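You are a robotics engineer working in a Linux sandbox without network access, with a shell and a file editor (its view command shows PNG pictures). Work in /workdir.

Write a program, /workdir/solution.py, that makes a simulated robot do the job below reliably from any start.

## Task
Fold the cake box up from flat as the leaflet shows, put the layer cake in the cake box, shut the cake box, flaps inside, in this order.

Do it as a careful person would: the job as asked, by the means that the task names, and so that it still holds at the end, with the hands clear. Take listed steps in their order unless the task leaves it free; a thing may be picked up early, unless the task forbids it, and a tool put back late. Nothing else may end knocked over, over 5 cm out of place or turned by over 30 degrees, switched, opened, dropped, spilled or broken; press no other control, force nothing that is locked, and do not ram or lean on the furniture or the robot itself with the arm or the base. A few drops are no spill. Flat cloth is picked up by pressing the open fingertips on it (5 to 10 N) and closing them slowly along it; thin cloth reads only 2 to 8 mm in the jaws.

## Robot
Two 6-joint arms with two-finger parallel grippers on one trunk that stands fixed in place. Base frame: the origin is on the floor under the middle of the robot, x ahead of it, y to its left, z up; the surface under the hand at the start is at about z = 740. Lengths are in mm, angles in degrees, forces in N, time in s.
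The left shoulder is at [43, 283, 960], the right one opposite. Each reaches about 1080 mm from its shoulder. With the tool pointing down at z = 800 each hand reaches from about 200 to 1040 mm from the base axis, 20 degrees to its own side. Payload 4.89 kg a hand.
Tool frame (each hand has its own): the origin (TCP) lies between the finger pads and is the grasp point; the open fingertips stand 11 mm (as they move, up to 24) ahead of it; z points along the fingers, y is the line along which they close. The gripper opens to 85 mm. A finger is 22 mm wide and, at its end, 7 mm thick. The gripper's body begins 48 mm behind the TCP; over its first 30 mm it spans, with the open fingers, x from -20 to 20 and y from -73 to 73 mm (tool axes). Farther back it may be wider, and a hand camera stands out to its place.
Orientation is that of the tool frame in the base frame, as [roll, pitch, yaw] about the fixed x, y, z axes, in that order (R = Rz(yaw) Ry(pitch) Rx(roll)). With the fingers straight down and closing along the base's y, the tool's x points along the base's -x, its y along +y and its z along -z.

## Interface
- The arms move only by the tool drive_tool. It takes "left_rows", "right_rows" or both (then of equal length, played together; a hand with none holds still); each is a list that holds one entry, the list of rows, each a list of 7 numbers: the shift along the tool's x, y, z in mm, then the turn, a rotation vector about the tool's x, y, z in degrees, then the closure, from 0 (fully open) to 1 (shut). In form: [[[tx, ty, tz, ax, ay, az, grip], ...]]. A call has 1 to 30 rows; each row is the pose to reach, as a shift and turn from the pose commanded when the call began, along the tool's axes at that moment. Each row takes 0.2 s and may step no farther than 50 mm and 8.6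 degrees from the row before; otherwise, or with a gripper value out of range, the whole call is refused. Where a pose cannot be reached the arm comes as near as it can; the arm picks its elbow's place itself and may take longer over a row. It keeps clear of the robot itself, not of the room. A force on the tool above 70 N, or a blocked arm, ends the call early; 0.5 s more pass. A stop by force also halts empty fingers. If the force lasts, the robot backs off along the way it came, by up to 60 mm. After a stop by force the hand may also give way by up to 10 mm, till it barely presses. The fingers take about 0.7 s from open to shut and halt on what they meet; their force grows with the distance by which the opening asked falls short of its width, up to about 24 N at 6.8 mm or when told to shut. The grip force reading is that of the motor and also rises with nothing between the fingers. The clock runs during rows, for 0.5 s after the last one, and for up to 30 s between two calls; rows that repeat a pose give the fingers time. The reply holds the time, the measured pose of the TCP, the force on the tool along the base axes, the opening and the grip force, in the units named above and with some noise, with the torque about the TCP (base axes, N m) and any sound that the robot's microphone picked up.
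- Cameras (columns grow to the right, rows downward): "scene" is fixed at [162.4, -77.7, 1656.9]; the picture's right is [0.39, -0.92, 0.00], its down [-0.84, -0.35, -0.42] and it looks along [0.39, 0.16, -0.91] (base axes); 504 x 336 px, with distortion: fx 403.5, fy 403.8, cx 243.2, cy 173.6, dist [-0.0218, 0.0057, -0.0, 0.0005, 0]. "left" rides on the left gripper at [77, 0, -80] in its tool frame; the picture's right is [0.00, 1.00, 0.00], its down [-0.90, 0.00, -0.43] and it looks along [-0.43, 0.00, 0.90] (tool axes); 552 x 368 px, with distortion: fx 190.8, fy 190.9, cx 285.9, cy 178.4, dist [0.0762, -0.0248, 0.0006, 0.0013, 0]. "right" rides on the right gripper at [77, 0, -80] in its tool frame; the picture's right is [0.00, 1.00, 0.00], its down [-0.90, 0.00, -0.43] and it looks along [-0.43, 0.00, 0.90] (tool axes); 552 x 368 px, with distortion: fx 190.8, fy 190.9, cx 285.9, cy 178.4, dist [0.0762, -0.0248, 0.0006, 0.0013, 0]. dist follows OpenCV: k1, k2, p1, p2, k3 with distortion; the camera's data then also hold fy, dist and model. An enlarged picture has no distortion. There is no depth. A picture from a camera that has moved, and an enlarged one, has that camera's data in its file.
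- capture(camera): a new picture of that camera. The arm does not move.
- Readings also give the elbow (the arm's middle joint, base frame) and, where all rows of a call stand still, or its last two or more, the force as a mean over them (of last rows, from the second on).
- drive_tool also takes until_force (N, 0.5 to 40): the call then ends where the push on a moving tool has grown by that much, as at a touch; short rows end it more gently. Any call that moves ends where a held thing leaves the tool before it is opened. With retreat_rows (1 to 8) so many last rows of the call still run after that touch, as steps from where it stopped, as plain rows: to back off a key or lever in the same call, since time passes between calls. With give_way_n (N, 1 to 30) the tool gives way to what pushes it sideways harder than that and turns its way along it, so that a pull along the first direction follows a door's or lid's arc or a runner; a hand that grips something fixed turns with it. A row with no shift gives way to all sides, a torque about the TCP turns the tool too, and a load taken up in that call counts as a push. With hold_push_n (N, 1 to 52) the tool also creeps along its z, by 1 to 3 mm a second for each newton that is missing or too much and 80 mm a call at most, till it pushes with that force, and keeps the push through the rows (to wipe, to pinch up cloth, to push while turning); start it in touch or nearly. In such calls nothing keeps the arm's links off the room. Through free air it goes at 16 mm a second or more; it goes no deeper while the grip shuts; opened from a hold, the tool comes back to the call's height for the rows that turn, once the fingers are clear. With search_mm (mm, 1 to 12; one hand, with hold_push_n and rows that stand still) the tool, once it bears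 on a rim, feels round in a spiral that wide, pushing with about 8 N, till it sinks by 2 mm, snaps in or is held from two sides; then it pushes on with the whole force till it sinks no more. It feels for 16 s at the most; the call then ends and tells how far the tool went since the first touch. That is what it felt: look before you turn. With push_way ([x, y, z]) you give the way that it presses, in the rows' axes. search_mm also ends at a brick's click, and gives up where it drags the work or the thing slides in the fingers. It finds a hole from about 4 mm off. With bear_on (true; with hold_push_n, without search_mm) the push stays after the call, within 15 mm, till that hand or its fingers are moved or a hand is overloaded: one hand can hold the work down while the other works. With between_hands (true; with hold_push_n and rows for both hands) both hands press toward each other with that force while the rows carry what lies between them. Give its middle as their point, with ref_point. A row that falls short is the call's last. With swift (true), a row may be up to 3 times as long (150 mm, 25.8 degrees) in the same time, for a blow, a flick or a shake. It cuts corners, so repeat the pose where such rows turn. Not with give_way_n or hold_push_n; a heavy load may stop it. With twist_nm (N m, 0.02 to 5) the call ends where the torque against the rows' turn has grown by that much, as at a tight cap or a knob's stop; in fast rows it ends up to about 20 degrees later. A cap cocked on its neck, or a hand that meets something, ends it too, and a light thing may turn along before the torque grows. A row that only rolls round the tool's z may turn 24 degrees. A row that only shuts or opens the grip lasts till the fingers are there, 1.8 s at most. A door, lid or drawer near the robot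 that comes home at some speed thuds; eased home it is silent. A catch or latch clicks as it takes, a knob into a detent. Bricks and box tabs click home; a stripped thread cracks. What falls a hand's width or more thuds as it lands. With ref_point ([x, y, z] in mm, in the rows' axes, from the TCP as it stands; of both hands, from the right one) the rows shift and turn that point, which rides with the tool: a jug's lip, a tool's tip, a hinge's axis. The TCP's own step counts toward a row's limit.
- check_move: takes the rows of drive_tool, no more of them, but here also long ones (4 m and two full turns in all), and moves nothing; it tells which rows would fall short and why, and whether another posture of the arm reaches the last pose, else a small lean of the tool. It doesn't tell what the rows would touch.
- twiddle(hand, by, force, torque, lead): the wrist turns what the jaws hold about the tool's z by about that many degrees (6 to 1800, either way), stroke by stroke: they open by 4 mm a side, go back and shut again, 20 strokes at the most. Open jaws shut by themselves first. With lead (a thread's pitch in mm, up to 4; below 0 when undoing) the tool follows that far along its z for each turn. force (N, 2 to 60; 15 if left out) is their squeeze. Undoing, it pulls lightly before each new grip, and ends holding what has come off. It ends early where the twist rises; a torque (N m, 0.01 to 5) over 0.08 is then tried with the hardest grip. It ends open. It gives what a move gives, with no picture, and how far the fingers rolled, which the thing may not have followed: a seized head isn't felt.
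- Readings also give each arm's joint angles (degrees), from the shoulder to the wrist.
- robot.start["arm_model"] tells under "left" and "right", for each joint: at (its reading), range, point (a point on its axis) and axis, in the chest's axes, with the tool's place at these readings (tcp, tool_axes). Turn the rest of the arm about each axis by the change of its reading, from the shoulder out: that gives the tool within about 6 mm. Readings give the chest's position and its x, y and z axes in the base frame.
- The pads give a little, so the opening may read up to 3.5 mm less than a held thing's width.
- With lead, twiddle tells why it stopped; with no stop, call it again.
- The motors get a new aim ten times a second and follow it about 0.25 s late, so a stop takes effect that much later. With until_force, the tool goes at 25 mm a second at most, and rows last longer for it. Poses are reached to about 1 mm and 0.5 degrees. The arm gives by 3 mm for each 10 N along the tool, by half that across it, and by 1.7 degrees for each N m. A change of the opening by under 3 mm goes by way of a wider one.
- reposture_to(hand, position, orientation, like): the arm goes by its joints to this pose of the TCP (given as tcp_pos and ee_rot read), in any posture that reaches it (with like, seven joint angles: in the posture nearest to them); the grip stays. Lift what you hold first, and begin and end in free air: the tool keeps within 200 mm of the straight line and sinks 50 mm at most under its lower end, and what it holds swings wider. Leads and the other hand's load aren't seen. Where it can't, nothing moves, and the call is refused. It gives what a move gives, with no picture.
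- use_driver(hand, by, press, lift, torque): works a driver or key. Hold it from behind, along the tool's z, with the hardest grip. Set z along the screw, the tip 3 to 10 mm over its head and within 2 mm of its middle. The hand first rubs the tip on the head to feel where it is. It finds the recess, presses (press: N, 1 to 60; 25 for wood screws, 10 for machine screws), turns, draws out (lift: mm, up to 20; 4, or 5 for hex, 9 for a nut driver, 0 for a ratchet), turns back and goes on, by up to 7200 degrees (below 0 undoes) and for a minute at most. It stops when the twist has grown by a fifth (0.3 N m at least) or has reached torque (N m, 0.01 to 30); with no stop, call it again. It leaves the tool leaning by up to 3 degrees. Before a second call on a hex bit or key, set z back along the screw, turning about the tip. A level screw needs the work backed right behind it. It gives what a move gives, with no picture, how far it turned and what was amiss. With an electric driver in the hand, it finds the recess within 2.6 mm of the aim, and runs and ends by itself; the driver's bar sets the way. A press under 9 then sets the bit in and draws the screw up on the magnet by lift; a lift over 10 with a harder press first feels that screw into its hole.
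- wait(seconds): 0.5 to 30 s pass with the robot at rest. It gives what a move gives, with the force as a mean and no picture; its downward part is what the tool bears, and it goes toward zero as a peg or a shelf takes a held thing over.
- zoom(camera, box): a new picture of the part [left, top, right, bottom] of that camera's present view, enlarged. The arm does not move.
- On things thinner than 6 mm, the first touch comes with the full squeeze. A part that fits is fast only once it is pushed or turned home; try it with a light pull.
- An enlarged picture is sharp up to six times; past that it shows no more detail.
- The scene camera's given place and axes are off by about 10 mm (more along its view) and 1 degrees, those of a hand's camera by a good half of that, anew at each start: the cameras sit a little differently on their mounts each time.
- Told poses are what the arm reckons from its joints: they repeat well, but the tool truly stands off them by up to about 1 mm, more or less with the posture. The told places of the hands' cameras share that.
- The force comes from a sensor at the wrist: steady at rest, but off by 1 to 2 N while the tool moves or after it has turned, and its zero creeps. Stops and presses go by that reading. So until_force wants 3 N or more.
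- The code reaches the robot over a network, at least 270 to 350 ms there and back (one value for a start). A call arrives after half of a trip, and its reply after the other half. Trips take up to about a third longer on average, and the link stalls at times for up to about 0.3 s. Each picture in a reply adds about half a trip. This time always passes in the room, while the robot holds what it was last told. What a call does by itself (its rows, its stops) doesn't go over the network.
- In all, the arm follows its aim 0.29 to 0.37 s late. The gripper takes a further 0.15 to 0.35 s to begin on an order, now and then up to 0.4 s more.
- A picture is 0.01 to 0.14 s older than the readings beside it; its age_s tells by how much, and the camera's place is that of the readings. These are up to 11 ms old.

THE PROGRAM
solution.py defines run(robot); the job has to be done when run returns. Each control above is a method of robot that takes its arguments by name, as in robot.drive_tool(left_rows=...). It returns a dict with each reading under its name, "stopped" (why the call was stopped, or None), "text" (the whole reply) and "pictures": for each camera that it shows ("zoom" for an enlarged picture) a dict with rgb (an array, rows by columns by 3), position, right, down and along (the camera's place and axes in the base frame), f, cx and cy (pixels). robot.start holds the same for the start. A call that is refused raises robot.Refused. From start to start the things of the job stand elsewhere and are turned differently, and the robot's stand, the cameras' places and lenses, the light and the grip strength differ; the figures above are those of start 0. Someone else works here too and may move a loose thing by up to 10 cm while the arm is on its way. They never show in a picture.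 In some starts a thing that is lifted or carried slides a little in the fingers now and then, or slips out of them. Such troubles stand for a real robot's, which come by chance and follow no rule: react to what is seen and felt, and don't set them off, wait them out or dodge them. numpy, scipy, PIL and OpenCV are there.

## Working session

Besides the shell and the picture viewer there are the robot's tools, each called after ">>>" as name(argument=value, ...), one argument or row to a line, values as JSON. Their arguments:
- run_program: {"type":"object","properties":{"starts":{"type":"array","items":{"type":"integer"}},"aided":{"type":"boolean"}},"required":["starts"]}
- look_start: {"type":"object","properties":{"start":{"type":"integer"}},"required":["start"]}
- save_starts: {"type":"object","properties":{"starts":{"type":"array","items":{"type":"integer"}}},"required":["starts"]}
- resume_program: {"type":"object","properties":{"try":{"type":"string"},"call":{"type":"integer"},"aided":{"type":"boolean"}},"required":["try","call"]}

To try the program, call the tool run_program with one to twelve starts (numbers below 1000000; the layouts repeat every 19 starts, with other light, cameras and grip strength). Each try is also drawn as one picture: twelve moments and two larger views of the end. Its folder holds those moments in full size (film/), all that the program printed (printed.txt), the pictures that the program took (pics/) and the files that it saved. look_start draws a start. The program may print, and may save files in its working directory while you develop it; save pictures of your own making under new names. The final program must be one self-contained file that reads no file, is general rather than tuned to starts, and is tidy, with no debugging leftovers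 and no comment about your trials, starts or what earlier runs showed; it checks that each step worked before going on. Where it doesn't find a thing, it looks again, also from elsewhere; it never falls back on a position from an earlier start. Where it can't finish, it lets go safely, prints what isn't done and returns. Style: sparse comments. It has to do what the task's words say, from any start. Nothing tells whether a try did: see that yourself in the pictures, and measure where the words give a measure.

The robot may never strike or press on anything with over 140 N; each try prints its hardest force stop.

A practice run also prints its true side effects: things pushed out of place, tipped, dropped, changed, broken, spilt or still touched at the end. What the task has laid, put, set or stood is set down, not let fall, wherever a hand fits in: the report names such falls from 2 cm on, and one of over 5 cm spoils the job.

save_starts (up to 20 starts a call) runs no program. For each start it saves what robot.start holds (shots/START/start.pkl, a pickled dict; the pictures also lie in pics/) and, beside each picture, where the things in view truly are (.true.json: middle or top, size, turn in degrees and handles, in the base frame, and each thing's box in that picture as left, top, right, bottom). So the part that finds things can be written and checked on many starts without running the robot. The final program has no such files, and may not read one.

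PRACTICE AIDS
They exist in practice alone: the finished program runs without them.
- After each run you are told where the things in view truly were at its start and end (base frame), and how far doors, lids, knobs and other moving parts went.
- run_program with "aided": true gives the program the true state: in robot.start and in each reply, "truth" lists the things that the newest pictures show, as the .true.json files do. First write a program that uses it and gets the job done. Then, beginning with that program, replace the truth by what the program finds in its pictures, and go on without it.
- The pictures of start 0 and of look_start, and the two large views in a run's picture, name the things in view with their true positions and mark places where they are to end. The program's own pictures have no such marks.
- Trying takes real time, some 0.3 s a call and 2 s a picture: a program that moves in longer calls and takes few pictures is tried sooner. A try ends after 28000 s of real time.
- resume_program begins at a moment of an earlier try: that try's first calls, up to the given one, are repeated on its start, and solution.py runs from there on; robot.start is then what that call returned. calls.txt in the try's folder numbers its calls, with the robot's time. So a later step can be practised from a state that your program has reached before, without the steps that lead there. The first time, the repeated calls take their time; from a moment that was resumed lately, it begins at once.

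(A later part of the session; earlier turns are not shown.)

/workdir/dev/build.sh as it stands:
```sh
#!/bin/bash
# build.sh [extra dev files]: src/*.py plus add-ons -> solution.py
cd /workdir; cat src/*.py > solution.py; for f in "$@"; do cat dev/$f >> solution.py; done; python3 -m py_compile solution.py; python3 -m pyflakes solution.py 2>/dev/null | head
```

```bash
cd /workdir; dev/build.sh dbg.py && python3 dev/fake.py 19 | tail -4; sed -n 70,140p dev/dbg.py
```

```text
PRINT The box is folded up and shut, with the cake in it.
before wait 
end #252 t442 
 12.354900360107422
STATE = ('seats', 'place', 'angles', 'locked', 'cake', 'lack')
def after_look(j, r, *a, **k):
    spy = j.robot; T = spy.angles()
    log(f'  look #{spy.n} t{spy.t:.0f} {v3(j.place)} {spy.err(j.place)} sh{max([f.share for f in FITS if f.place is j.place] + [0]):.2f}', ' '.join(f"{nm(n)}={j.angles[n]:.0f}" + (f"/{T[n]:.0f}" if n in T else '') for n in j.angles if not (j.locked and n in LOCKED and abs(T.get(n, 90) - j.angles[n]) < 6)))
    pickle.dump({k: getattr(j, k, 0) for k in STATE}, open(f'state_{spy.n}.pkl', 'wb'))
def after_survey(j, r):
    log(f'survey #{j.robot.n} t{j.robot.t:.0f} {v3(j.place)} {j.robot.err(j.place)} sh{FITS[-1].share:.2f} cake {v3(j.cake)} {j.robot.err(j.cake, "layer cake")}')
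    pickle.dump(j.room.__dict__ | {'grid': None}, open('room.pkl', 'wb'))
    pickle.dump({k: getattr(j, k, 0) for k in STATE}, open(f'state_{j.robot.n}.pkl', 'wb'))
wrap_method(Eyes, 'look', after_look)
wrap_method(Eyes, 'survey', after_survey)
wrap_method(Eyes, 'glance', lambda j, r, *h, **k: log(f"    glance {''.join(x[0] for x in h)} {j.robot.err(FITS[-1].place)} d{np.linalg.norm((FITS[-1].place - j.place)[:2]):.1f} sh{FITS[-1].share:.2f} n{len(FITS[-1].error)}"))
wrap_method(Job, 'catch', lambda j, r, hand, f, reach, force, z: log(f'    catch off {r[0]:.1f} d {r[1] - reach:.1f} z {z:.1f} at {j.tip_height(hand):.1f} in {j.room.support(j.B, [f(reach, 0)[:3, 3]]):.0f} f{v3(j.push(hand))}'))
wrap_method(Job, 'sight_cake', lambda j, r: log(f'    cake {v3(j.cake)} {j.robot.err(j.cake, "layer cake")}'))
wrap_method(Job, 'cake_is_in', lambda j, r: log(f'    cake in {r} {j.robot.err(j.cake, "layer cake")}', v3(apply(np.linalg.inv(j.B), [*j.cake[:2], TABLE]))))
wrap_method(Job, 'guide', lambda j, r, way, step: log(f"    guide {v3(way[-1])} l{v3(j.push('left'))} r{v3(j.push('right'))} {j.robot.err(j.place)}", true_angles(j.robot, ('back', 'lid', 'flap', *WINGS))))
wrap_method(Job, 'best_place', lambda j, r, st: log(f'    goal {v3(r[0])} lack {r[1]:.0f}'))
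def tipat(j, hand, T): return apply(np.linalg.inv(j.B) @ T, [0, 0, TIP])
VERBOSE = []
def after_go(j, r, hand, way, **k):
    if VERBOSE: log(f"      #{j.robot.n} go {hand} aim{v3(tipat(j, hand, j.arms.aim[hand]))} at{v3(tipat(j, hand, j.arms.place(hand)))} f{v3(j.push(hand))} zero{v3(j.arms.zero[hand])} w{j.arms.width(hand):.1f} g{j.arms.state[hand + '_gripper_force']:.0f}")
    if j.doing in ('locking the front wall', 'raising the front wall'): log(f"    go {hand} w{j.arms.width('left'):.1f}/{j.arms.opening['left']:.1f} g{j.arms.state['left_gripper_force']:.0f} l{v3(j.push('left'))} r{v3(j.push('right'))} {j.robot.err(j.place)}", true_angles(j.robot, ('front', 'ridge', 'inner', *EARS, *SIDES)))
    if j.doing in ('creasing the lid', 'raising the back wall') and hand == 'right': log(f"    go r{v3(j.push('right'))} {j.robot.err(j.place)}", true_angles(j.robot, ('back', 'lid', 'flap', *WINGS)))
    if j.doing == 'pushing the lid home': log(f"    go {hand} tip{v3(apply(np.linalg.inv(j.B) @ j.arms.place(hand), [0, 0, TIP]))} l{v3(j.push('left'))} r{v3(j.push('right'))} {j.robot.err(j.place)}", true_angles(j.robot, ('back', 'lid', 'flap', *WINGS)))
wrap_method(Job, 'go', after_go)
wrap_method(Job, 'square_sides', lambda j, r: log('    squared', j.robot.err(j.place), true_angles(j.robot)))
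wrap_method(Job, 'set_cake_down', before=lambda j: log(f"    set down: width {j.arms.width('right'):.1f} grip {j.arms.state['right_gripper_force']:.1f}"), after=lambda j, r: log(f"    down at {j.arms.place('right')[2, 3] - TABLE - tips(52):.1f}", j.robot.things['layer cake'].get('foot_top_z') if j.robot.things else ''))
for _n in ('fold_side', 'slide', 'fold_ear', 'hook_inner', 'raise_front', 'lock_front', 'crease_wing', 'crease_flap', 'put_cake', 'crease_lid', 'stand_back', 'tuck_lid', 'push_home'):
    wrap_method(Job, _n, before=lambda j, *a, _n=_n, **k: log(_n, [x for x in a if isinstance(x, (int, str))], f'#{j.robot.n}'))
_print = print
def print(*a, **k):
    _print(*a, **k)
    if 'file' not in k: _print('PRINT', *a, file=_LOG, flush=True)
_run = run
def run(robot):
    spy = Spy(robot)
    try:
        (resume if 'resume' in globals() else _run)(spy)
    except Exception:
        log(traceback.format_exc()); _print(traceback.format_exc()[-400:])
    finally:
        if spy.things:
            log('before wait', true_angles(spy)); spy.wait(seconds=20); spy.capture(camera='scene')
        log(f'end #{spy.n} t{spy.t:.0f}', true_angles(spy))
        pickle.dump(SHOTS, open('shots.pkl', 'wb'))


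def restored(spy, folder, n):
    j = Job(spy); spy.n = n
    j.__dict__.update(pickle.load(open(f'/workdir/runs/{folder}/state_{n}.pkl', 'rb')))
    j.room = Room.__new__(Room); j.room.__dict__.update(pickle.load(open(f'/workdir/runs/{folder}/room.pkl', 'rb'))); j.room.grid = Grid((650, 50), 700, 4)
    return j
```

>>> run_program(
  starts=[2312,5219,5238,5088,5059,5129,5026,5112],
  aided=true,
)

```text
start 2312: the program ran to its end; ended at 656 s after 338 calls; force stops 0; side effects: none; picture: runs/082_start2312/film.png
truly, at the start (base frame, mm): cake box middle [779.0, 71.0, 741.0], turned -141.0 degrees; layer cake middle [625.0, -81.0, 767.0], turned -49.0 degrees; cake box inside top [780.0, 70.0, 742.0], turned -141.0 degrees; cake board middle [625.0, -81.0, 746.0], turned -53.0 degrees; cake box inner wall middle [706.0, 162.0, 741.0], turned to -0.0 degrees (shut 90.0, open 0.0); cake box left front ear middle [819.0, 199.0, 741.0], turned to -0.0 degrees (shut 90.0, open 0.0); cake box right side middle [692.0, 1.0, 741.0], turned to -0.0 degrees (shut 90.0, open 0.0); cake box wall top middle [720.0, 144.0, 741.0], turned to -0.0 degrees (shut 90.0, open 0.0); cake box right lid wing middle [788.0, -102.0, 741.0], turned to 0.0 degrees (shut 90.0, open 0.0); cake box right front ear middle [646.0, 59.0, 741.0], turned to -0.0 degrees (shut 90.0, open 0.0); cake box front wall middle [735.0, 126.0, 741.0], turned to -0.0 degrees (shut 90.0, open 0.0); cake box left side middle [866.0, 142.0, 741.0], turned to -0.0 degrees (shut 90.0, open 0.0)
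truly, at the end (base frame, mm): cake box inside top [757.0, 131.0, 742.0], turned 77.0 degrees; cake box lid middle [755.0, 132.0, 782.0], turned to 90.0 degrees (shut 90.0, open 0.0); cake box right lid wing middle [777.0, 217.0, 767.0], turned to 87.3 degrees (shut 90.0, open 0.0); cake box left lid wing middle [738.0, 45.0, 767.0], turned to 87.3 degrees (shut 90.0, open 0.0); cake box right side middle [778.0, 220.0, 762.0], turned to 88.9 degrees (shut 90.0, open 0.0); cake box left side middle [738.0, 42.0, 762.0], turned to 88.9 degrees (shut 90.0, open 0.0); cake box wall top middle [804.0, 121.0, 783.0], turned to 85.2 degrees (shut 90.0, open 0.0); cake box back wall middle [710.0, 142.0, 762.0], turned to 91.0 degrees (shut 90.0, open 0.0); cake box inner wall middle [802.0, 121.0, 763.0], turned to 93.8 degrees (shut 90.0, open 0.0); cake box front wall middle [807.0, 120.0, 762.0], turned to 89.3 degrees (shut 90.0, open 0.0); cake board middle [625.0, -81.0, 746.0], turned -53.0 degrees; box leaflet middle [1043.0, -116.0, 873.0], turned -136.0 degrees
truly, parts that move: cake box inner wall turns from 90 (shut) to 0 (open) degrees: -0 at the start, -0 to 146.1 on the way, 93.8 at the end; cake box left front ear turns from 90 (shut) to 0 (open) degrees: -0 at the start, -34.7 to 144 on the way, 89.5 at the end; cake box right side turns from 90 (shut) to 0 (open) degrees: -0 at the start, -0.1 to 154.5 on the way, 88.9 at the end; cake box wall top turns from 90 (shut) to 0 (open) degrees: -0 at the start, -0 to 87.7 on the way, 85.2 at the end; cake box right lid wing turns from 90 (shut) to 0 (open) degrees: 0 at the start, -2.3 to 98.7 on the way, 87.3 at the end; cake box right front ear turns from 90 (shut) to 0 (open) degrees: -0 at the start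, -40.6 to 140.9 on the way, 89.5 at the end; cake box front wall turns from 90 (shut) to 0 (open) degrees: -0 at the start, -0.1 to 90.6 on the way, 89.3 at the end; cake box left side turns from 90 (shut) to 0 (open) degrees: -0 at the start, -0 to 153 on the way, 88.9 at the end
putting the cake in: the box is no longer where it was
putting the cake in: the box is no longer where it was
putting the cake in: the box is no longer where it was
The box is folded up and shut, with the cake in it.

start 5219: the program ran to its end; ended at 580 s after 292 calls; force stops 0; side effects: none; picture: runs/082_start5219/film.png
truly, at the start (base frame, mm): cake box middle [779.0, 71.0, 741.0], turned -141.0 degrees; layer cake middle [625.0, -81.0, 767.0], turned -49.0 degrees; cake box inside top [780.0, 70.0, 742.0], turned -141.0 degrees; cake board middle [625.0, -81.0, 746.0], turned -53.0 degrees; cake box inner wall middle [706.0, 162.0, 741.0], turned to -0.0 degrees (shut 90.0, open 0.0); cake box wall top middle [720.0, 144.0, 741.0], turned to -0.0 degrees (shut 90.0, open 0.0); cake box front wall middle [735.0, 126.0, 741.0], turned to -0.0 degrees (shut 90.0, open 0.0); cake box right front ear middle [646.0, 59.0, 741.0], turned to -0.0 degrees (shut 90.0, open 0.0); cake box left front ear middle [819.0, 199.0, 741.0], turned to -0.0 degrees (shut 90.0, open 0.0); cake box right side middle [692.0, 1.0, 741.0], turned to -0.0 degrees (shut 90.0, open 0.0); cake box right lid wing middle [788.0, -102.0, 741.0], turned to 0.0 degrees (shut 90.0, open 0.0); cake box left side middle [866.0, 142.0, 741.0], turned to -0.0 degrees (shut 90.0, open 0.0)
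truly, at the end (base frame, mm): cake box inside top [758.0, 134.0, 742.0], turned 82.0 degrees; cake box lid middle [757.0, 134.0, 782.0], turned to 89.5 degrees (shut 90.0, open 0.0); cake box right lid wing middle [771.0, 221.0, 767.0], turned to 87.3 degrees (shut 90.0, open 0.0); cake box left lid wing middle [747.0, 46.0, 767.0], turned to 87.3 degrees (shut 90.0, open 0.0); cake box right side middle [772.0, 224.0, 762.0], turned to 89.0 degrees (shut 90.0, open 0.0); cake box left side middle [746.0, 43.0, 762.0], turned to 89.0 degrees (shut 90.0, open 0.0); cake box wall top middle [806.0, 127.0, 783.0], turned to 87.5 degrees (shut 90.0, open 0.0); cake box back wall middle [710.0, 140.0, 762.0], turned to 91.2 degrees (shut 90.0, open 0.0); cake box inner wall middle [803.0, 127.0, 762.0], turned to 91.5 degrees (shut 90.0, open 0.0); cake box front wall middle [809.0, 127.0, 762.0], turned to 89.3 degrees (shut 90.0, open 0.0); cake board middle [625.0, -81.0, 746.0], turned -53.0 degrees; box leaflet middle [1043.0, -116.0, 873.0], turned -136.0 degrees
truly, parts that move: cake box inner wall turns from 90 (shut) to 0 (open) degrees: -0 at the start, -0 to 147.5 on the way, 91.5 at the end; cake box wall top turns from 90 (shut) to 0 (open) degrees: -0 at the start, -0 to 90.9 on the way, 87.5 at the end; cake box front wall turns from 90 (shut) to 0 (open) degrees: -0 at the start, -0.1 to 90.6 on the way, 89.3 at the end; cake box right front ear turns from 90 (shut) to 0 (open) degrees: -0 at the start, -39.4 to 140.9 on the way, 89.5 at the end; cake box left front ear turns from 90 (shut) to 0 (open) degrees: -0 at the start, -35.5 to 136.2 on the way, 89.5 at the end; cake box right side turns from 90 (shut) to 0 (open) degrees: -0 at the start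, -0.1 to 154.1 on the way, 89 at the end; cake box right lid wing turns from 90 (shut) to 0 (open) degrees: 0 at the start, -7.5 to 97.1 on the way, 87.3 at the end; cake box left side turns from 90 (shut) to 0 (open) degrees: -0 at the start, -0 to 153.3 on the way, 89 at the end
The box is folded up and shut, with the cake in it.

start 5238: the program ran to its end; ended at 603 s after 299 calls; force stops 0; side effects: none; picture: runs/082_start5238/film.png
truly, at the start (base frame, mm): cake box middle [779.0, 71.0, 741.0], turned -141.0 degrees; layer cake middle [625.0, -81.0, 767.0], turned -49.0 degrees; cake box inside top [780.0, 70.0, 742.0], turned -141.0 degrees; cake box inner wall middle [706.0, 162.0, 741.0], turned to -0.0 degrees (shut 90.0, open 0.0); cake box wall top middle [720.0, 144.0, 741.0], turned to -0.0 degrees (shut 90.0, open 0.0); cake box front wall middle [735.0, 126.0, 741.0], turned to -0.0 degrees (shut 90.0, open 0.0); cake box left front ear middle [819.0, 199.0, 741.0], turned to -0.0 degrees (shut 90.0, open 0.0); cake box right front ear middle [646.0, 59.0, 741.0], turned to -0.0 degrees (shut 90.0, open 0.0); cake board middle [625.0, -81.0, 746.0], turned -53.0 degrees; cake box right lid wing middle [788.0, -102.0, 741.0], turned to 0.0 degrees (shut 90.0, open 0.0); cake box left side middle [866.0, 142.0, 741.0], turned to -0.0 degrees (shut 90.0, open 0.0); cake box right side middle [692.0, 1.0, 741.0], turned to -0.0 degrees (shut 90.0, open 0.0)
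truly, at the end (base frame, mm): cake box inside top [764.0, 134.0, 742.0], turned 78.0 degrees; cake box lid middle [762.0, 134.0, 782.0], turned to 90.0 degrees (shut 90.0, open 0.0); cake box right lid wing middle [783.0, 220.0, 767.0], turned to 87.4 degrees (shut 90.0, open 0.0); cake box left lid wing middle [747.0, 47.0, 767.0], turned to 87.4 degrees (shut 90.0, open 0.0); cake box right side middle [783.0, 223.0, 762.0], turned to 89.1 degrees (shut 90.0, open 0.0); cake box left side middle [746.0, 44.0, 762.0], turned to 89.1 degrees (shut 90.0, open 0.0); cake box wall top middle [811.0, 124.0, 783.0], turned to 90.2 degrees (shut 90.0, open 0.0); cake box back wall middle [717.0, 143.0, 762.0], turned to 91.2 degrees (shut 90.0, open 0.0); cake box inner wall middle [809.0, 124.0, 762.0], turned to 88.8 degrees (shut 90.0, open 0.0); cake box front wall middle [814.0, 123.0, 762.0], turned to 89.3 degrees (shut 90.0, open 0.0); cake board middle [625.0, -81.0, 746.0], turned -53.0 degrees; box leaflet middle [1043.0, -116.0, 873.0], turned -136.0 degrees
truly, parts that move: cake box inner wall turns from 90 (shut) to 0 (open) degrees: -0 at the start, -0 to 146.5 on the way, 88.8 at the end; cake box wall top turns from 90 (shut) to 0 (open) degrees: -0 at the start, -0 to 92.4 on the way, 90.2 at the end; cake box front wall turns from 90 (shut) to 0 (open) degrees: -0 at the start, -0.1 to 90.6 on the way, 89.3 at the end; cake box left front ear turns from 90 (shut) to 0 (open) degrees: -0 at the start, -32.5 to 142.8 on the way, 89.5 at the end; cake box right front ear turns from 90 (shut) to 0 (open) degrees: -0 at the start, -40.7 to 139.9 on the way, 89.5 at the end; cake box right lid wing turns from 90 (shut) to 0 (open) degrees: 0 at the start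, -6.3 to 94.1 on the way, 87.4 at the end; cake box left side turns from 90 (shut) to 0 (open) degrees: -0 at the start, -0 to 152.5 on the way, 89.1 at the end; cake box right side turns from 90 (shut) to 0 (open) degrees: -0 at the start, -0.1 to 154.5 on the way, 89.1 at the end
The box is folded up and shut, with the cake in it.

start 5088: the program ran to its end; ended at 572 s after 283 calls; force stops 0; side effects: none; picture: runs/082_start5088/film.png
truly, at the start (base frame, mm): cake box middle [801.0, 126.0, 741.0], turned -23.0 degrees; layer cake middle [673.0, -142.0, 767.0], turned -156.0 degrees; cake box inside top [802.0, 127.0, 742.0], turned -23.0 degrees; cake board middle [673.0, -142.0, 746.0], turned -160.0 degrees; cake box left lid wing middle [760.0, 295.0, 741.0], turned to 0.0 degrees (shut 90.0, open 0.0); cake box left side middle [698.0, 169.0, 741.0], turned to -0.0 degrees (shut 90.0, open 0.0); cake box left front ear middle [670.0, 100.0, 741.0], turned to -0.0 degrees (shut 90.0, open 0.0); cake box lid middle [854.0, 253.0, 741.0], turned to 0.0 degrees (shut 90.0, open 0.0); cake box back wall middle [828.0, 191.0, 741.0], turned to 0.0 degrees (shut 90.0, open 0.0); cake box lid flap middle [878.0, 311.0, 741.0], turned to 0.0 degrees (shut 90.0, open 0.0); cake box inner wall middle [756.0, 17.0, 741.0], turned to -0.0 degrees (shut 90.0, open 0.0)
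truly, at the end (base frame, mm): cake box inside top [720.0, 130.0, 742.0], turned 110.0 degrees; cake box lid middle [718.0, 130.0, 782.0], turned to 90.0 degrees (shut 90.0, open 0.0); cake box right lid wing middle [690.0, 213.0, 767.0], turned to 87.3 degrees (shut 90.0, open 0.0); cake box left lid wing middle [751.0, 48.0, 767.0], turned to 87.3 degrees (shut 90.0, open 0.0); cake box right side middle [689.0, 216.0, 762.0], turned to 89.1 degrees (shut 90.0, open 0.0); cake box left side middle [753.0, 45.0, 762.0], turned to 89.1 degrees (shut 90.0, open 0.0); cake box wall top middle [765.0, 147.0, 783.0], turned to 89.2 degrees (shut 90.0, open 0.0); cake box back wall middle [675.0, 113.0, 762.0], turned to 91.2 degrees (shut 90.0, open 0.0); cake box inner wall middle [763.0, 146.0, 762.0], turned to 89.8 degrees (shut 90.0, open 0.0); cake box front wall middle [768.0, 148.0, 762.0], turned to 89.3 degrees (shut 90.0, open 0.0); cake board middle [673.0, -142.0, 746.0], turned -160.0 degrees
truly, parts that move: cake box left lid wing turns from 90 (shut) to 0 (open) degrees: 0 at the start, -0.1 to 102.4 on the way, 87.3 at the end; cake box left side turns from 90 (shut) to 0 (open) degrees: -0 at the start, -0 to 154.9 on the way, 89.1 at the end; cake box left front ear turns from 90 (shut) to 0 (open) degrees: -0 at the start, -42.9 to 141.9 on the way, 89.5 at the end; cake box lid turns from 90 (shut) to 0 (open) degrees: 0 at the start, 0 to 97 on the way, 90 at the end; cake box back wall turns from 90 (shut) to 0 (open) degrees: 0 at the start, -1.3 to 92.1 on the way, 91.2 at the end; cake box lid flap turns from 90 (shut) to 0 (open) degrees: 0 at the start, 0 to 154.2 on the way, 90.5 at the end; cake box inner wall turns from 90 (shut) to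 0 (open) degrees: -0 at the start, -0 to 146.7 on the way, 89.8 at the end; cake box right lid wing turns from 90 (shut) to 0 (open) degrees: 0 at the start, -6.9 to 94.6 on the way, 87.3 at the end
The box is folded up and shut, with the cake in it.

start 5059: the program ran to its end; ended at 587 s after 296 calls; force stops 0; side effects: none; picture: runs/082_start5059/film.png
truly, at the start (base frame, mm): cake box middle [430.0, 112.0, 741.0], turned -49.0 degrees; layer cake middle [423.0, -150.0, 767.0], turned -45.0 degrees; cake box inside top [431.0, 113.0, 742.0], turned -49.0 degrees; cake board middle [423.0, -150.0, 746.0], turned -49.0 degrees; cake box right front ear middle [447.0, -21.0, 741.0], turned to -0.0 degrees (shut 90.0, open 0.0); cake box right side middle [503.0, 28.0, 741.0], turned to -0.0 degrees (shut 90.0, open 0.0); box leaflet middle [774.0, 17.0, 873.0], turned -100.0 degrees; cake box lid flap middle [581.0, 244.0, 741.0], turned to 0.0 degrees (shut 90.0, open 0.0); cake box left lid wing middle [468.0, 282.0, 741.0], turned to 0.0 degrees (shut 90.0, open 0.0); cake box lid middle [533.0, 203.0, 741.0], turned to 0.0 degrees (shut 90.0, open 0.0); cake box front wall middle [376.0, 66.0, 741.0], turned to -0.0 degrees (shut 90.0, open 0.0); cake box wall top middle [359.0, 50.0, 741.0], turned to -0.0 degrees (shut 90.0, open 0.0); cake box right lid wing middle [603.0, 127.0, 741.0], turned to 0.0 degrees (shut 90.0, open 0.0); cake box inner wall middle [342.0, 35.0, 741.0], turned to -0.0 degrees (shut 90.0, open 0.0); cake box back wall middle [483.0, 159.0, 741.0], turned to 0.0 degrees (shut 90.0, open 0.0); cake box left side middle [356.0, 197.0, 741.0], turned to -0.0 degrees (shut 90.0, open 0.0)
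truly, at the end (base frame, mm): cake box inside top [535.0, 267.0, 742.0], turned 92.0 degrees; cake box lid middle [531.0, 267.0, 783.0], turned to 93.0 degrees (shut 90.0, open 0.0); cake box left lid wing middle [537.0, 179.0, 768.0], turned to 87.3 degrees (shut 90.0, open 0.0); cake box right lid wing middle [530.0, 355.0, 768.0], turned to 87.3 degrees (shut 90.0, open 0.0); cake box left side middle [540.0, 176.0, 762.0], turned to 88.9 degrees (shut 90.0, open 0.0); cake box right side middle [533.0, 358.0, 762.0], turned to 88.9 degrees (shut 90.0, open 0.0); cake box wall top middle [584.0, 269.0, 783.0], turned to 86.1 degrees (shut 90.0, open 0.0); cake box back wall middle [486.0, 265.0, 762.0], turned to 87.2 degrees (shut 90.0, open 0.0); cake box inner wall middle [581.0, 269.0, 763.0], turned to 92.9 degrees (shut 90.0, open 0.0); cake box front wall middle [586.0, 269.0, 762.0], turned to 89.3 degrees (shut 90.0, open 0.0); box leaflet middle [774.0, 17.0, 873.0], turned -100.0 degrees
truly, parts that move: cake box right front ear turns from 90 (shut) to 0 (open) degrees: -0 at the start, -44.4 to 145.8 on the way, 89.5 at the end; cake box right side turns from 90 (shut) to 0 (open) degrees: -0 at the start, -0 to 155.5 on the way, 88.9 at the end; cake box lid flap turns from 90 (shut) to 0 (open) degrees: 0 at the start, 0 to 153.6 on the way, 86.6 at the end; cake box left lid wing turns from 90 (shut) to 0 (open) degrees: 0 at the start, 0 to 100.5 on the way, 87.3 at the end; cake box lid turns from 90 (shut) to 0 (open) degrees: 0 at the start, 0 to 100.6 on the way, 93 at the end; cake box front wall turns from 90 (shut) to 0 (open) degrees: -0 at the start, -0.1 to 90.7 on the way, 89.3 at the end; cake box wall top turns from 90 (shut)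 to 0 (open) degrees: -0 at the start, -8.4 to 88.2 on the way, 86.1 at the end; cake box right lid wing turns from 90 (shut) to 0 (open) degrees: 0 at the start, 0 to 96.5 on the way, 87.3 at the end
locking the front wall: the inner wall jammed on the ears
The box is folded up and shut, with the cake in it.

start 5129: the program ran to its end; ended at 524 s after 277 calls; force stops 0; side effects: none; picture: runs/082_start5129/film.png
truly, at the start (base frame, mm): cake box middle [515.0, 159.0, 741.0], turned 94.0 degrees; layer cake middle [536.0, -103.0, 767.0], turned 105.0 degrees; cake box inside top [514.0, 159.0, 742.0], turned 94.0 degrees; cake board middle [536.0, -103.0, 746.0], turned 101.0 degrees; box leaflet middle [830.0, 229.0, 873.0], turned -84.0 degrees; cake box left side middle [524.0, 47.0, 741.0], turned to -0.0 degrees (shut 90.0, open 0.0); cake box left front ear middle [598.0, 53.0, 741.0], turned to -0.0 degrees (shut 90.0, open 0.0); cake box right front ear middle [580.0, 276.0, 741.0], turned to -0.0 degrees (shut 90.0, open 0.0); cake box left lid wing middle [383.0, 46.0, 741.0], turned to 0.0 degrees (shut 90.0, open 0.0); cake box right side middle [506.0, 271.0, 741.0], turned to -0.0 degrees (shut 90.0, open 0.0); cake box inner wall middle [632.0, 168.0, 741.0], turned to -0.0 degrees (shut 90.0, open 0.0); cake box wall top middle [609.0, 166.0, 741.0], turned to -0.0 degrees (shut 90.0, open 0.0); cake box front wall middle [586.0, 164.0, 741.0], turned to -0.0 degrees (shut 90.0, open 0.0); cake box back wall middle [445.0, 153.0, 741.0], turned to 0.0 degrees (shut 90.0, open 0.0); cake box lid middle [378.0, 148.0, 741.0], turned to 0.0 degrees (shut 90.0, open 0.0)
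truly, at the end (base frame, mm): cake box inside top [537.0, 192.0, 742.0], turned 91.0 degrees; cake box lid middle [536.0, 192.0, 782.0], turned to 89.6 degrees (shut 90.0, open 0.0); cake box right lid wing middle [537.0, 280.0, 767.0], turned to 87.4 degrees (shut 90.0, open 0.0); cake box left lid wing middle [539.0, 104.0, 767.0], turned to 87.4 degrees (shut 90.0, open 0.0); cake box right side middle [537.0, 283.0, 762.0], turned to 89.3 degrees (shut 90.0, open 0.0); cake box left side middle [539.0, 101.0, 762.0], turned to 89.3 degrees (shut 90.0, open 0.0); cake box wall top middle [586.0, 192.0, 783.0], turned to 92.0 degrees (shut 90.0, open 0.0); cake box back wall middle [489.0, 192.0, 762.0], turned to 91.2 degrees (shut 90.0, open 0.0); cake box inner wall middle [583.0, 192.0, 762.0], turned to 87.0 degrees (shut 90.0, open 0.0); cake box front wall middle [588.0, 192.0, 762.0], turned to 89.3 degrees (shut 90.0, open 0.0); cake board middle [536.0, -103.0, 746.0], turned 101.0 degrees; box leaflet middle [830.0, 229.0, 873.0], turned -84.0 degrees
truly, parts that move: cake box left side turns from 90 (shut) to 0 (open) degrees: -0 at the start, -0 to 155.1 on the way, 89.3 at the end; cake box left front ear turns from 90 (shut) to 0 (open) degrees: -0 at the start, -43.8 to 143.3 on the way, 89.5 at the end; cake box right front ear turns from 90 (shut) to 0 (open) degrees: -0 at the start, -51.2 to 142.6 on the way, 89.5 at the end; cake box left lid wing turns from 90 (shut) to 0 (open) degrees: 0 at the start, 0 to 100.2 on the way, 87.4 at the end; cake box right side turns from 90 (shut) to 0 (open) degrees: -0 at the start, -0 to 157.1 on the way, 89.3 at the end; cake box inner wall turns from 90 (shut) to 0 (open) degrees: -0 at the start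, -0 to 147.3 on the way, 87 at the end; cake box wall top turns from 90 (shut) to 0 (open) degrees: -0 at the start, -0 to 94 on the way, 92 at the end; cake box front wall turns from 90 (shut) to 0 (open) degrees: -0 at the start, -0.1 to 90.6 on the way, 89.3 at the end
The box is folded up and shut, with the cake in it.

start 5026: the program ran to its end; ended at 537 s after 278 calls; force stops 0; side effects: none; picture: runs/082_start5026/film.png
truly, at the start (base frame, mm): cake box middle [529.0, 203.0, 741.0], turned -8.0 degrees; layer cake middle [505.0, -196.0, 767.0], turned -21.0 degrees; cake box inside top [529.0, 204.0, 742.0], turned -8.0 degrees; cake box lid flap middle [556.0, 402.0, 741.0], turned to 0.0 degrees (shut 90.0, open 0.0); cake board middle [505.0, -196.0, 746.0], turned -25.0 degrees; cake box right lid wing middle [650.0, 328.0, 741.0], turned to 0.0 degrees (shut 90.0, open 0.0); cake box lid middle [548.0, 340.0, 741.0], turned to 0.0 degrees (shut 90.0, open 0.0); cake box back wall middle [539.0, 273.0, 741.0], turned to 0.0 degrees (shut 90.0, open 0.0); cake box left lid wing middle [447.0, 356.0, 741.0], turned to 0.0 degrees (shut 90.0, open 0.0); cake box right side middle [640.0, 188.0, 741.0], turned to -0.0 degrees (shut 90.0, open 0.0); box leaflet middle [793.0, 139.0, 873.0], turned -94.0 degrees; cake box left side middle [418.0, 218.0, 741.0], turned to -0.0 degrees (shut 90.0, open 0.0); cake box front wall middle [520.0, 133.0, 741.0], turned to -0.0 degrees (shut 90.0, open 0.0); cake box right front ear middle [630.0, 115.0, 741.0], turned to -0.0 degrees (shut 90.0, open 0.0); cake box wall top middle [516.0, 110.0, 741.0], turned to -0.0 degrees (shut 90.0, open 0.0); cake box inner wall middle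 [513.0, 87.0, 741.0], turned to -0.0 degrees (shut 90.0, open 0.0)
truly, at the end (base frame, mm): cake box inside top [506.0, 82.0, 742.0], turned 93.0 degrees; cake box lid middle [504.0, 82.0, 782.0], turned to 89.3 degrees (shut 90.0, open 0.0); cake box left lid wing middle [511.0, -6.0, 767.0], turned to 87.3 degrees (shut 90.0, open 0.0); cake box right lid wing middle [503.0, 170.0, 767.0], turned to 87.3 degrees (shut 90.0, open 0.0); cake box left side middle [511.0, -9.0, 762.0], turned to 89.1 degrees (shut 90.0, open 0.0); cake box right side middle [503.0, 173.0, 762.0], turned to 89.1 degrees (shut 90.0, open 0.0); cake box wall top middle [554.0, 84.0, 783.0], turned to 89.8 degrees (shut 90.0, open 0.0); cake box back wall middle [458.0, 80.0, 762.0], turned to 91.2 degrees (shut 90.0, open 0.0); cake box inner wall middle [551.0, 84.0, 762.0], turned to 89.2 degrees (shut 90.0, open 0.0); cake box front wall middle [557.0, 84.0, 762.0], turned to 89.3 degrees (shut 90.0, open 0.0); cake board middle [505.0, -196.0, 746.0], turned -25.0 degrees; box leaflet middle [793.0, 139.0, 873.0], turned -94.0 degrees
truly, parts that move: cake box lid flap turns from 90 (shut) to 0 (open) degrees: 0 at the start, -4.6 to 158.2 on the way, 91.2 at the end; cake box right lid wing turns from 90 (shut) to 0 (open) degrees: 0 at the start, 0 to 95.8 on the way, 87.3 at the end; cake box lid turns from 90 (shut) to 0 (open) degrees: 0 at the start, 0 to 96 on the way, 89.3 at the end; cake box back wall turns from 90 (shut) to 0 (open) degrees: 0 at the start, -0.4 to 92.1 on the way, 91.2 at the end; cake box left lid wing turns from 90 (shut) to 0 (open) degrees: 0 at the start, 0 to 102.4 on the way, 87.3 at the end; cake box right side turns from 90 (shut) to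 0 (open) degrees: -0 at the start, -0 to 157.2 on the way, 89.1 at the end; cake box left side turns from 90 (shut) to 0 (open) degrees: -0 at the start, -0 to 155.2 on the way, 89.1 at the end; cake box front wall turns from 90 (shut) to 0 (open) degrees: -0 at the start, -0.1 to 90.6 on the way, 89.3 at the end
The box is folded up and shut, with the cake in it.

start 5112: the program ran to its end; ended at 552 s after 292 calls; force stops 0; side effects: none; picture: runs/082_start5112/film.png
truly, at the start (base frame, mm): cake box middle [358.0, 244.0, 741.0], turned -68.0 degrees; layer cake middle [419.0, -29.0, 767.0], turned 81.0 degrees; cake box inside top [359.0, 244.0, 742.0], turned -68.0 degrees; cake board middle [419.0, -29.0, 746.0], turned 77.0 degrees; cake box left lid wing middle [448.0, 392.0, 741.0], turned to 0.0 degrees (shut 90.0, open 0.0); cake box right lid wing middle [527.0, 203.0, 741.0], turned to 0.0 degrees (shut 90.0, open 0.0); box leaflet middle [719.0, 265.0, 873.0], turned -78.0 degrees; cake box right side middle [400.0, 140.0, 741.0], turned to -0.0 degrees (shut 90.0, open 0.0); cake box left side middle [315.0, 348.0, 741.0], turned to -0.0 degrees (shut 90.0, open 0.0); cake box lid middle [485.0, 296.0, 741.0], turned to 0.0 degrees (shut 90.0, open 0.0); cake box lid flap middle [543.0, 321.0, 741.0], turned to 0.0 degrees (shut 90.0, open 0.0); cake box right front ear middle [332.0, 112.0, 741.0], turned to -0.0 degrees (shut 90.0, open 0.0); cake box back wall middle [423.0, 271.0, 741.0], turned to 0.0 degrees (shut 90.0, open 0.0); cake box left front ear middle [247.0, 319.0, 741.0], turned to -0.0 degrees (shut 90.0, open 0.0); cake box front wall middle [292.0, 217.0, 741.0], turned to -0.0 degrees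 (shut 90.0, open 0.0); cake box wall top middle [271.0, 208.0, 741.0], turned to -0.0 degrees (shut 90.0, open 0.0)
truly, at the end (base frame, mm): cake box inside top [486.0, 180.0, 742.0], turned 82.0 degrees; cake box lid middle [484.0, 181.0, 782.0], turned to 89.8 degrees (shut 90.0, open 0.0); cake box right lid wing middle [500.0, 267.0, 767.0], turned to 87.3 degrees (shut 90.0, open 0.0); cake box left lid wing middle [473.0, 93.0, 767.0], turned to 87.3 degrees (shut 90.0, open 0.0); cake box right side middle [500.0, 270.0, 762.0], turned to 89.0 degrees (shut 90.0, open 0.0); cake box left side middle [473.0, 90.0, 762.0], turned to 89.0 degrees (shut 90.0, open 0.0); cake box wall top middle [534.0, 173.0, 783.0], turned to 88.8 degrees (shut 90.0, open 0.0); cake box back wall middle [438.0, 187.0, 762.0], turned to 91.2 degrees (shut 90.0, open 0.0); cake box inner wall middle [531.0, 174.0, 762.0], turned to 90.2 degrees (shut 90.0, open 0.0); cake box front wall middle [536.0, 173.0, 762.0], turned to 89.3 degrees (shut 90.0, open 0.0); cake board middle [419.0, -29.0, 746.0], turned 77.0 degrees; box leaflet middle [719.0, 265.0, 873.0], turned -78.0 degrees
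truly, parts that move: cake box left lid wing turns from 90 (shut) to 0 (open) degrees: 0 at the start, 0 to 96.2 on the way, 87.3 at the end; cake box right lid wing turns from 90 (shut) to 0 (open) degrees: 0 at the start, 0 to 101.3 on the way, 87.3 at the end; cake box right side turns from 90 (shut) to 0 (open) degrees: -0 at the start, -0 to 155.4 on the way, 89 at the end; cake box left side turns from 90 (shut) to 0 (open) degrees: -0 at the start, -0 to 156 on the way, 89 at the end; cake box lid turns from 90 (shut) to 0 (open) degrees: 0 at the start, 0 to 97.8 on the way, 89.8 at the end; cake box lid flap turns from 90 (shut) to 0 (open) degrees: 0 at the start, 0 to 153 on the way, 90.7 at the end; cake box right front ear turns from 90 (shut) to 0 (open) degrees: -0 at the start, -44.5 to 141.8 on the way, 89.5 at the end; cake box back wall turns from 90 (shut) to 0 (open) degrees: 0 at the start, -1 to 92.1 on the way, 91.2 at the end
The box is folded up and shut, with the cake in it.
```

```bash
cd /workdir; grep -n -E "survey|look|glance|PRINT|cake|down" runs/082_start2312/log.txt | cut -c1-200 | tail -62; echo; sed -n '/^crease_lid/,$p' runs/082_start5059/log.txt | cut -c1-190; echo; sed -n '/^push_home/,$p' runs/082_start5112/log.txt | cut -c1-190
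```

```text
16:    glance lr err[0.9 1.3 0.3] d1.7 sh0.87 n329
17:  look #70 t131 [706.9 130.7 86.2] err[-0.3 1.1 0.2] sh0.97 s-=77/80 e-=-19/-20 s+=78/76 e+=75/73
19:    glance lr err[0.2 1.3 0.0] d0.6 sh0.87 n350
20:  look #83 t154 [706.8 131.1 86.3] err[0.1 1.2 0.3] sh0.90 s-=74/72 e-=75/78 s+=80/76 e+=74/73
22:    glance lr err[0.5 1.7 0.1] d0.7 sh0.98 n326
24:  look #99 t184 [706.9 131.2 86.3] err[0.1 1.1 0.3] sh0.95 s-=74/72 e-=80/78 s+=80/76 e+=74/73 ridge=6/4 inner=77/76
26:    glance lr err[0.8 1.5 0.2] d0.8 sh0.84 n238
28:    glance lr err[0.4 2.5 -0.3] d1.4 sh0.91 n316
36:  look #121 t221 [706.7 131.0 86.8] err[-0.1 1.3 -0.2] sh0.78 s-=79/79 e-=81/78 s+=80/78 e+=74/74 ridge=6/4 inner=78/77 front=37/41
38:    glance lr err[-0.7 2.7 -0.3] d1.5 sh0.76 n214
40:    glance lr err[0.4 3.1 -0.3] d1.9 sh0.90 n447
58:  look #154 t274 [704.7 133.3 86.7] err[0.2 1.3 -0.3] sh0.85 s-=91/89 e-=90/90 s+=92/89 e+=90/90 ridge=92/86 inner=87/93 front=89/89
61:    glance l err[0.4 0.2 -0.3] d1.1 sh0.83 n221
62:  look #165 t298 [752.2 130.2 76.2] err[1.0 1.1 0.2] sh0.86 ridge=92/86 inner=87/93
64:    glance lr err[0.6 1.4 0.1] d0.5 sh0.93 n390
66:  look #182 t324 [752.4 129.7 76.1] err[0.3 1.7 0.1] sh0.89 ridge=92/86 inner=87/93 w+=46/44
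68:    glance lr err[0.4 1.8 0.3] d0.1 sh0.90 n420
70:  look #198 t349 [752.4 130.6 76.3] err[0.2 1.6 0.3] sh0.85 ridge=92/86 inner=87/93 w+=46/44 w-=49/45
72:    glance lr err[-0.9 1.1 -0.0] d1.2 sh0.82 n262
74:  look #216 t383 [754.6 131.4 76.6] err[0.3 0.5 0.6] sh0.84 ridge=92/86 inner=87/93 w+=48/44 w-=49/45 flap=85/82
75:    cake in False err[0.1 0.7 -0.3] [-236.2 76.2 0.0]
76:put_cake [] #216
77:    cake [623.3 -80.6 129.8] err[-1.4 -1.0 -1.2]
78:    glance l err[4.2 0.3 2.2] d3.8 sh0.70 n132
79:    glance FAILED #227 the box is no longer where it was share 0.41 err[4.2 2.1 0.3] was err[0.3 0.5 0.6] s+=89 s-=89 e+=90 e-=90 front=89 ridge=86 inner=93 w+=44 w-=45 flap=82
80:    set down: width 51.9 grip 9.7
82:    down at 9.3 [742.0, 772.0]
83:PRINT putting the cake in: the box is no longer where it was
84:  look #233 t417 [754.6 131.0 76.4] err[-0.1 0.4 0.4] sh0.78 ridge=92/86 inner=87/93 w+=48/44 w-=49/44 flap=84/82
85:    cake in False err[-0.8 -0.1 -0.2] [0.1 79.7 0.0]
86:put_cake [] #233
87:    cake [674.9 147.5 76.8] err[1.9 -1.7 -0.2]
88:    glance l err[2.7 1.3 1.2] d3.0 sh0.52 n103
89:    glance FAILED #244 the box is no longer where it was share 0.41 err[-0.4 0.5 0.8] was err[-0.1 0.4 0.4] s+=89 s-=89 e+=90 e-=90 front=89 ridge=86 inner=93 w+=44 w-=44 flap=82
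90:    set down: width 51.9 grip 10.1
92:    down at 16.2 [742.0, 772.0]
93:PRINT putting the cake in: the box is no longer where it was
94:  look #250 t448 [754.7 130.9 76.4] err[-0.2 0.2 0.4] sh0.79 ridge=92/86 inner=87/93 w+=49/44 w-=49/44 flap=84/82
95:    cake in False err[0.7 0.3 0.3] [0.6 80.0 0.0]
96:put_cake [] #250
97:    cake [675.5 149.8 76.2] err[1.5 -1.1 0.2]
98:    glance FAILED #259 the box is no longer where it was share 0.38 err[3.8 1.6 0.6] was err[-0.2 0.2 0.4] s+=89 s-=89 e+=90 e-=90 front=89 ridge=86 inner=93 w+=44 w-=44 flap=82
99:    set down: width 51.9 grip 10.3
101:    down at 16.0 [742.0, 772.0]
102:PRINT putting the cake in: the box is no longer where it was
103:  look #265 t474 [754.9 130.8 76.3] err[-0.2 0.1 0.3] sh0.80 ridge=92/86 inner=87/93 w+=49/44 w-=48/44 flap=83/82
104:    cake in False err[1.2 -0.4 0.3] [-0.2 81.8 0.0]
105:put_cake [] #265
106:    cake [674.0 150.3 76.2] err[1.2 -1.7 0.2]
107:    glance l err[2.0 1.3 0.8] d2.6 sh0.47 n111
108:    glance l err[2.7 0.5 0.2] d3.0 sh0.50 n123
109:    set down: width 51.9 grip 10.2
111:    down at 16.9 [742.0, 772.0]
112:  look #282 t504 [754.4 131.1 76.5] err[-0.1 0.6 0.5] sh0.79 ridge=92/86 inner=87/94 w+=49/44 w-=49/44 flap=84/82
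113:    cake in True err[-3.8 -1.5 1.0] [5.9 9.6 0.0]
115:    glance lr err[-1.2 0.1 -0.0] d1.2 sh0.74 n264
127:  look #302 t543 [755.6 130.8 76.8] err[-0.5 1.3 -0.2] sh0.83 ridge=92/85 inner=87/94 w+=35/34 w-=35/34 flap=84/83 back=35/31 lid=39/43
129:    glance lr err[0.5 2.5 -0.4] d1.5 sh0.84 n439
137:  look #316 t569 [755.4 133.0 76.8] err[1.5 2.0 -0.2] sh0.86 ridge=92/85 inner=87/94 w+=88/87 w-=88/87 flap=85/83 back=55/53 lid=100/101
139:    glance lr err[0.4 1.5 -0.4] d1.3 sh0.86 n469
149:  look #335 t631 [756.4 131.7 77.2] err[0.3 1.7 0.2] sh0.87 ridge=92/85 inner=87/94 w+=88/87 w-=88/87 flap=89/90 back=91/91 lid=90/90
150:PRINT The box is folded up and shut, with the cake in it.

crease_lid [] #241
    glance lr err[0.1 0.7 0.0] d0.1 sh0.99 n346
    go r[0.2 0.2 -1.4] err[-0.0 0.6 -0.0] back=-0 w+=45 w-=43 flap=80
    go r[0.2 -0.0 -0.6] err[-0.0 0.6 -0.0] back=-0 w+=45 w-=43 flap=80
    go r[-0.5 3.9 -0.2] err[0.0 1.6 -0.0] back=-1 w+=45 w-=43 flap=92
    go r[-0.8 5.3 -0.5] err[0.0 1.6 -0.0] back=-1 w+=45 w-=43 flap=92
    go r[-1.7 7.2 0.1] err[0.0 1.6 -0.0] back=-1 w+=45 w-=43 flap=92
    catch off -1.6 d -4.1 z 1.0 at 0.4 in 70 f[-1.7 7.2 0.1]
    go r[0.5 0.7 -0.1] err[0.1 2.6 -0.0] back=71 lid=25 w+=45 w-=43 flap=81
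    go r[0.9 1.3 0.1] err[0.1 2.6 -0.0] back=92 lid=46 w+=45 w-=43 flap=81
    go r[0.8 0.9 1.1] err[0.1 2.6 -0.0] back=92 lid=68 w+=17 w-=17 flap=81
    go r[-0.2 0.0 -0.3] err[0.1 2.6 -0.0] back=50 lid=33 w+=33 w-=32 flap=81
  look #260 t475 [536.6 265.5 92.2] err[0.5 1.4 0.2] sh0.90 ridge=92/86 inner=87/93 w+=36/33 w-=34/32 flap=81/81 back=52/50 lid=30/33
tuck_lid [] #260
    glance lr err[0.8 2.6 0.3] d1.2 sh0.85 n564
    guide [52.0 29.7 62.0 62.0 0.6 -29.3] l[2.3 -1.4 2.7] r[-0.4 0.4 -1.7] err[0.5 1.4 0.2] back=50 lid=33 w+=33 w-=32 flap=81
    guide [62.6 37.4 68.0 62.0 0.6] l[0.3 -0.1 -0.7] r[0.8 0.3 -0.1] err[0.5 1.4 0.2] back=64 lid=35 w+=35 w-=35 flap=81
    guide [62.6 37.4 68.0 41.0] l[2.5 0.3 -1.2] r[-1.9 -0.4 0.2] err[0.5 0.4 -0.8] back=61 lid=39 w+=96 w-=100 flap=81
    guide [52.0 95.0 47.5 41.0] l[0.9 -0.0 1.3] r[-1.2 -1.0 0.4] err[0.5 0.4 0.2] back=46 lid=98 w+=96 w-=100 flap=81
    guide [52.0 95.0 47.5 57.0] l[0.3 -0.0 -0.6] r[-0.4 -1.1 0.2] err[-1.5 0.4 0.2] back=51 lid=96 w+=87 w-=87 flap=81
    guide [67.0 101.0 48.0 58.0] l[0.7 0.1 0.8] r[0.1 -0.6 0.1] err[-1.5 0.4 0.2] back=67 lid=100 w+=87 w-=87 flap=81
    guide [67.0 101.0 48.0 58.0 1.0 -15.0] l[0.0 0.2 -0.2] r[-0.2 -1.1 0.1] err[-1.5 0.4 0.2] back=67 lid=100 w+=87 w-=87 flap=81
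  look #274 t501 [535.2 267.7 91.7] err[0.8 1.7 -0.3] sh0.85 ridge=92/86 inner=87/93 w+=88/87 w-=88/87 flap=81/81 back=67/67 lid=99/100
push_home [] #274
    glance lr err[-0.4 0.8 -0.3] d1.5 sh0.99 n357
    go right tip[-2.6 58.0 32.4] l[2.2 -1.9 -0.9] r[0.2 2.0 -0.3] err[-0.1 4.8 -0.3] back=88 lid=91 w+=87 w-=87 flap=89
    go right tip[-3.2 57.1 32.4] l[1.3 -2.1 -0.7] r[1.1 2.8 -0.3] err[-0.1 4.8 -0.3] back=90 lid=89 w+=87 w-=87 flap=91
    go right tip[-3.3 55.6 32.3] l[2.3 -3.4 -0.9] r[0.4 3.6 -0.4] err[-0.1 4.8 -0.3] back=91 lid=88 w+=87 w-=87 flap=93
    go right tip[-3.0 54.9 32.5] l[2.3 -4.7 -0.9] r[-0.6 5.4 0.1] err[-0.1 5.8 -0.3] back=91 lid=88 w+=87 w-=87 flap=93
    go right tip[-2.8 54.3 32.4] l[2.2 -5.9 -1.7] r[-0.1 7.0 -0.1] err[-0.0 6.8 -0.3] back=91 lid=88 w+=87 w-=87 flap=93
    go right tip[-3.1 78.3 32.0] l[1.7 0.1 0.6] r[0.1 0.1 -0.8] err[0.8 0.7 -0.3] back=87 lid=92 w+=87 w-=87 flap=88
    go left tip[-3.3 -27.4 52.4] l[1.8 -0.7 -0.2] r[-0.3 0.1 -0.5] err[0.8 0.7 -0.3] back=87 lid=92 w+=87 w-=87 flap=88
    go left tip[-1.9 -28.8 56.7] l[2.1 -0.3 -0.1] r[0.3 -0.3 -0.4] err[0.8 0.7 -0.3] back=87 lid=92 w+=87 w-=87 flap=88
    go left tip[-1.8 -28.7 58.7] l[-0.4 -0.8 -0.4] r[-0.4 -0.6 -0.4] err[0.8 0.7 -0.3] back=87 lid=93 w+=87 w-=87 flap=87
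  look #293 t562 [535.1 267.3 92.1] err[0.3 0.9 0.1] sh0.95 ridge=92/86 inner=87/93 w+=88/87 w-=88/87 flap=89/87 back=86/87 lid=92/93
PRINT The box is folded up and shut, with the cake in it.
before wait s+=89 s-=89 e+=90 e-=90 front=89 ridge=86 inner=93 back=87 lid=93 w+=87 w-=87 flap=87
end #296 t586 s+=89 s-=89 e+=90 e-=90 front=89 ridge=86 inner=93 back=87 lid=93 w+=87 w-=87 flap=87

push_home [] #270
    glance lr err[-0.3 0.2 -0.5] d1.0 sh0.99 n373
    go right tip[-2.8 58.2 32.0] l[0.4 -1.2 -1.0] r[0.4 1.0 -0.6] err[0.1 3.4 -0.4] back=90 lid=90 w+=87 w-=87 flap=90
    go right tip[-2.8 57.1 32.1] l[0.8 -2.0 -1.3] r[0.0 2.3 -0.3] err[-0.1 4.3 -0.4] back=91 lid=88 w+=87 w-=87 flap=92
    go right tip[-2.7 56.3 32.2] l[1.2 -4.2 -1.5] r[-0.6 5.4 -0.3] err[-0.1 4.3 -0.4] back=91 lid=88 w+=87 w-=87 flap=92
    go right tip[-2.6 55.8 32.2] l[0.8 -4.8 -1.6] r[-0.5 7.1 -0.2] err[-0.3 5.3 -0.4] back=91 lid=88 w+=87 w-=87 flap=92
    go right tip[-3.0 54.7 32.4] l[1.4 -6.9 -1.7] r[-0.8 8.5 -0.4] err[-0.3 6.3 -1.4] back=91 lid=88 w+=87 w-=87 flap=92
    go right tip[-3.2 78.7 32.3] l[0.6 -0.1 -0.8] r[0.3 0.0 -0.3] err[0.1 3.4 -0.4] back=91 lid=88 w+=87 w-=87 flap=93
    go left tip[-3.9 -27.4 52.8] l[0.1 0.4 -1.2] r[-0.2 -0.0 -1.1] err[0.1 3.4 -1.4] back=91 lid=88 w+=87 w-=87 flap=93
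    go left tip[-2.1 -28.8 56.8] l[-0.3 1.1 -0.5] r[0.6 -0.0 -0.7] err[0.1 3.4 -1.4] back=91 lid=88 w+=87 w-=87 flap=93
    go left tip[-1.9 -28.7 57.9] l[0.3 -0.5 -0.5] r[0.1 0.1 -0.7] err[0.1 3.4 -1.4] back=91 lid=90 w+=87 w-=87 flap=91
  look #289 t528 [485.5 179.8 81.1] err[-0.4 1.4 -0.9] sh0.96 w+=88/87 w-=88/87 flap=89/91 back=91/91 lid=90/90
PRINT The box is folded up and shut, with the cake in it.
before wait s+=89 s-=89 e+=90 e-=90 front=89 ridge=89 inner=90 back=91 lid=90 w+=87 w-=87 flap=91
end #292 t552 s+=89 s-=89 e+=90 e-=90 front=89 ridge=89 inner=90 back=91 lid=90 w+=87 w-=87 flap=91
```

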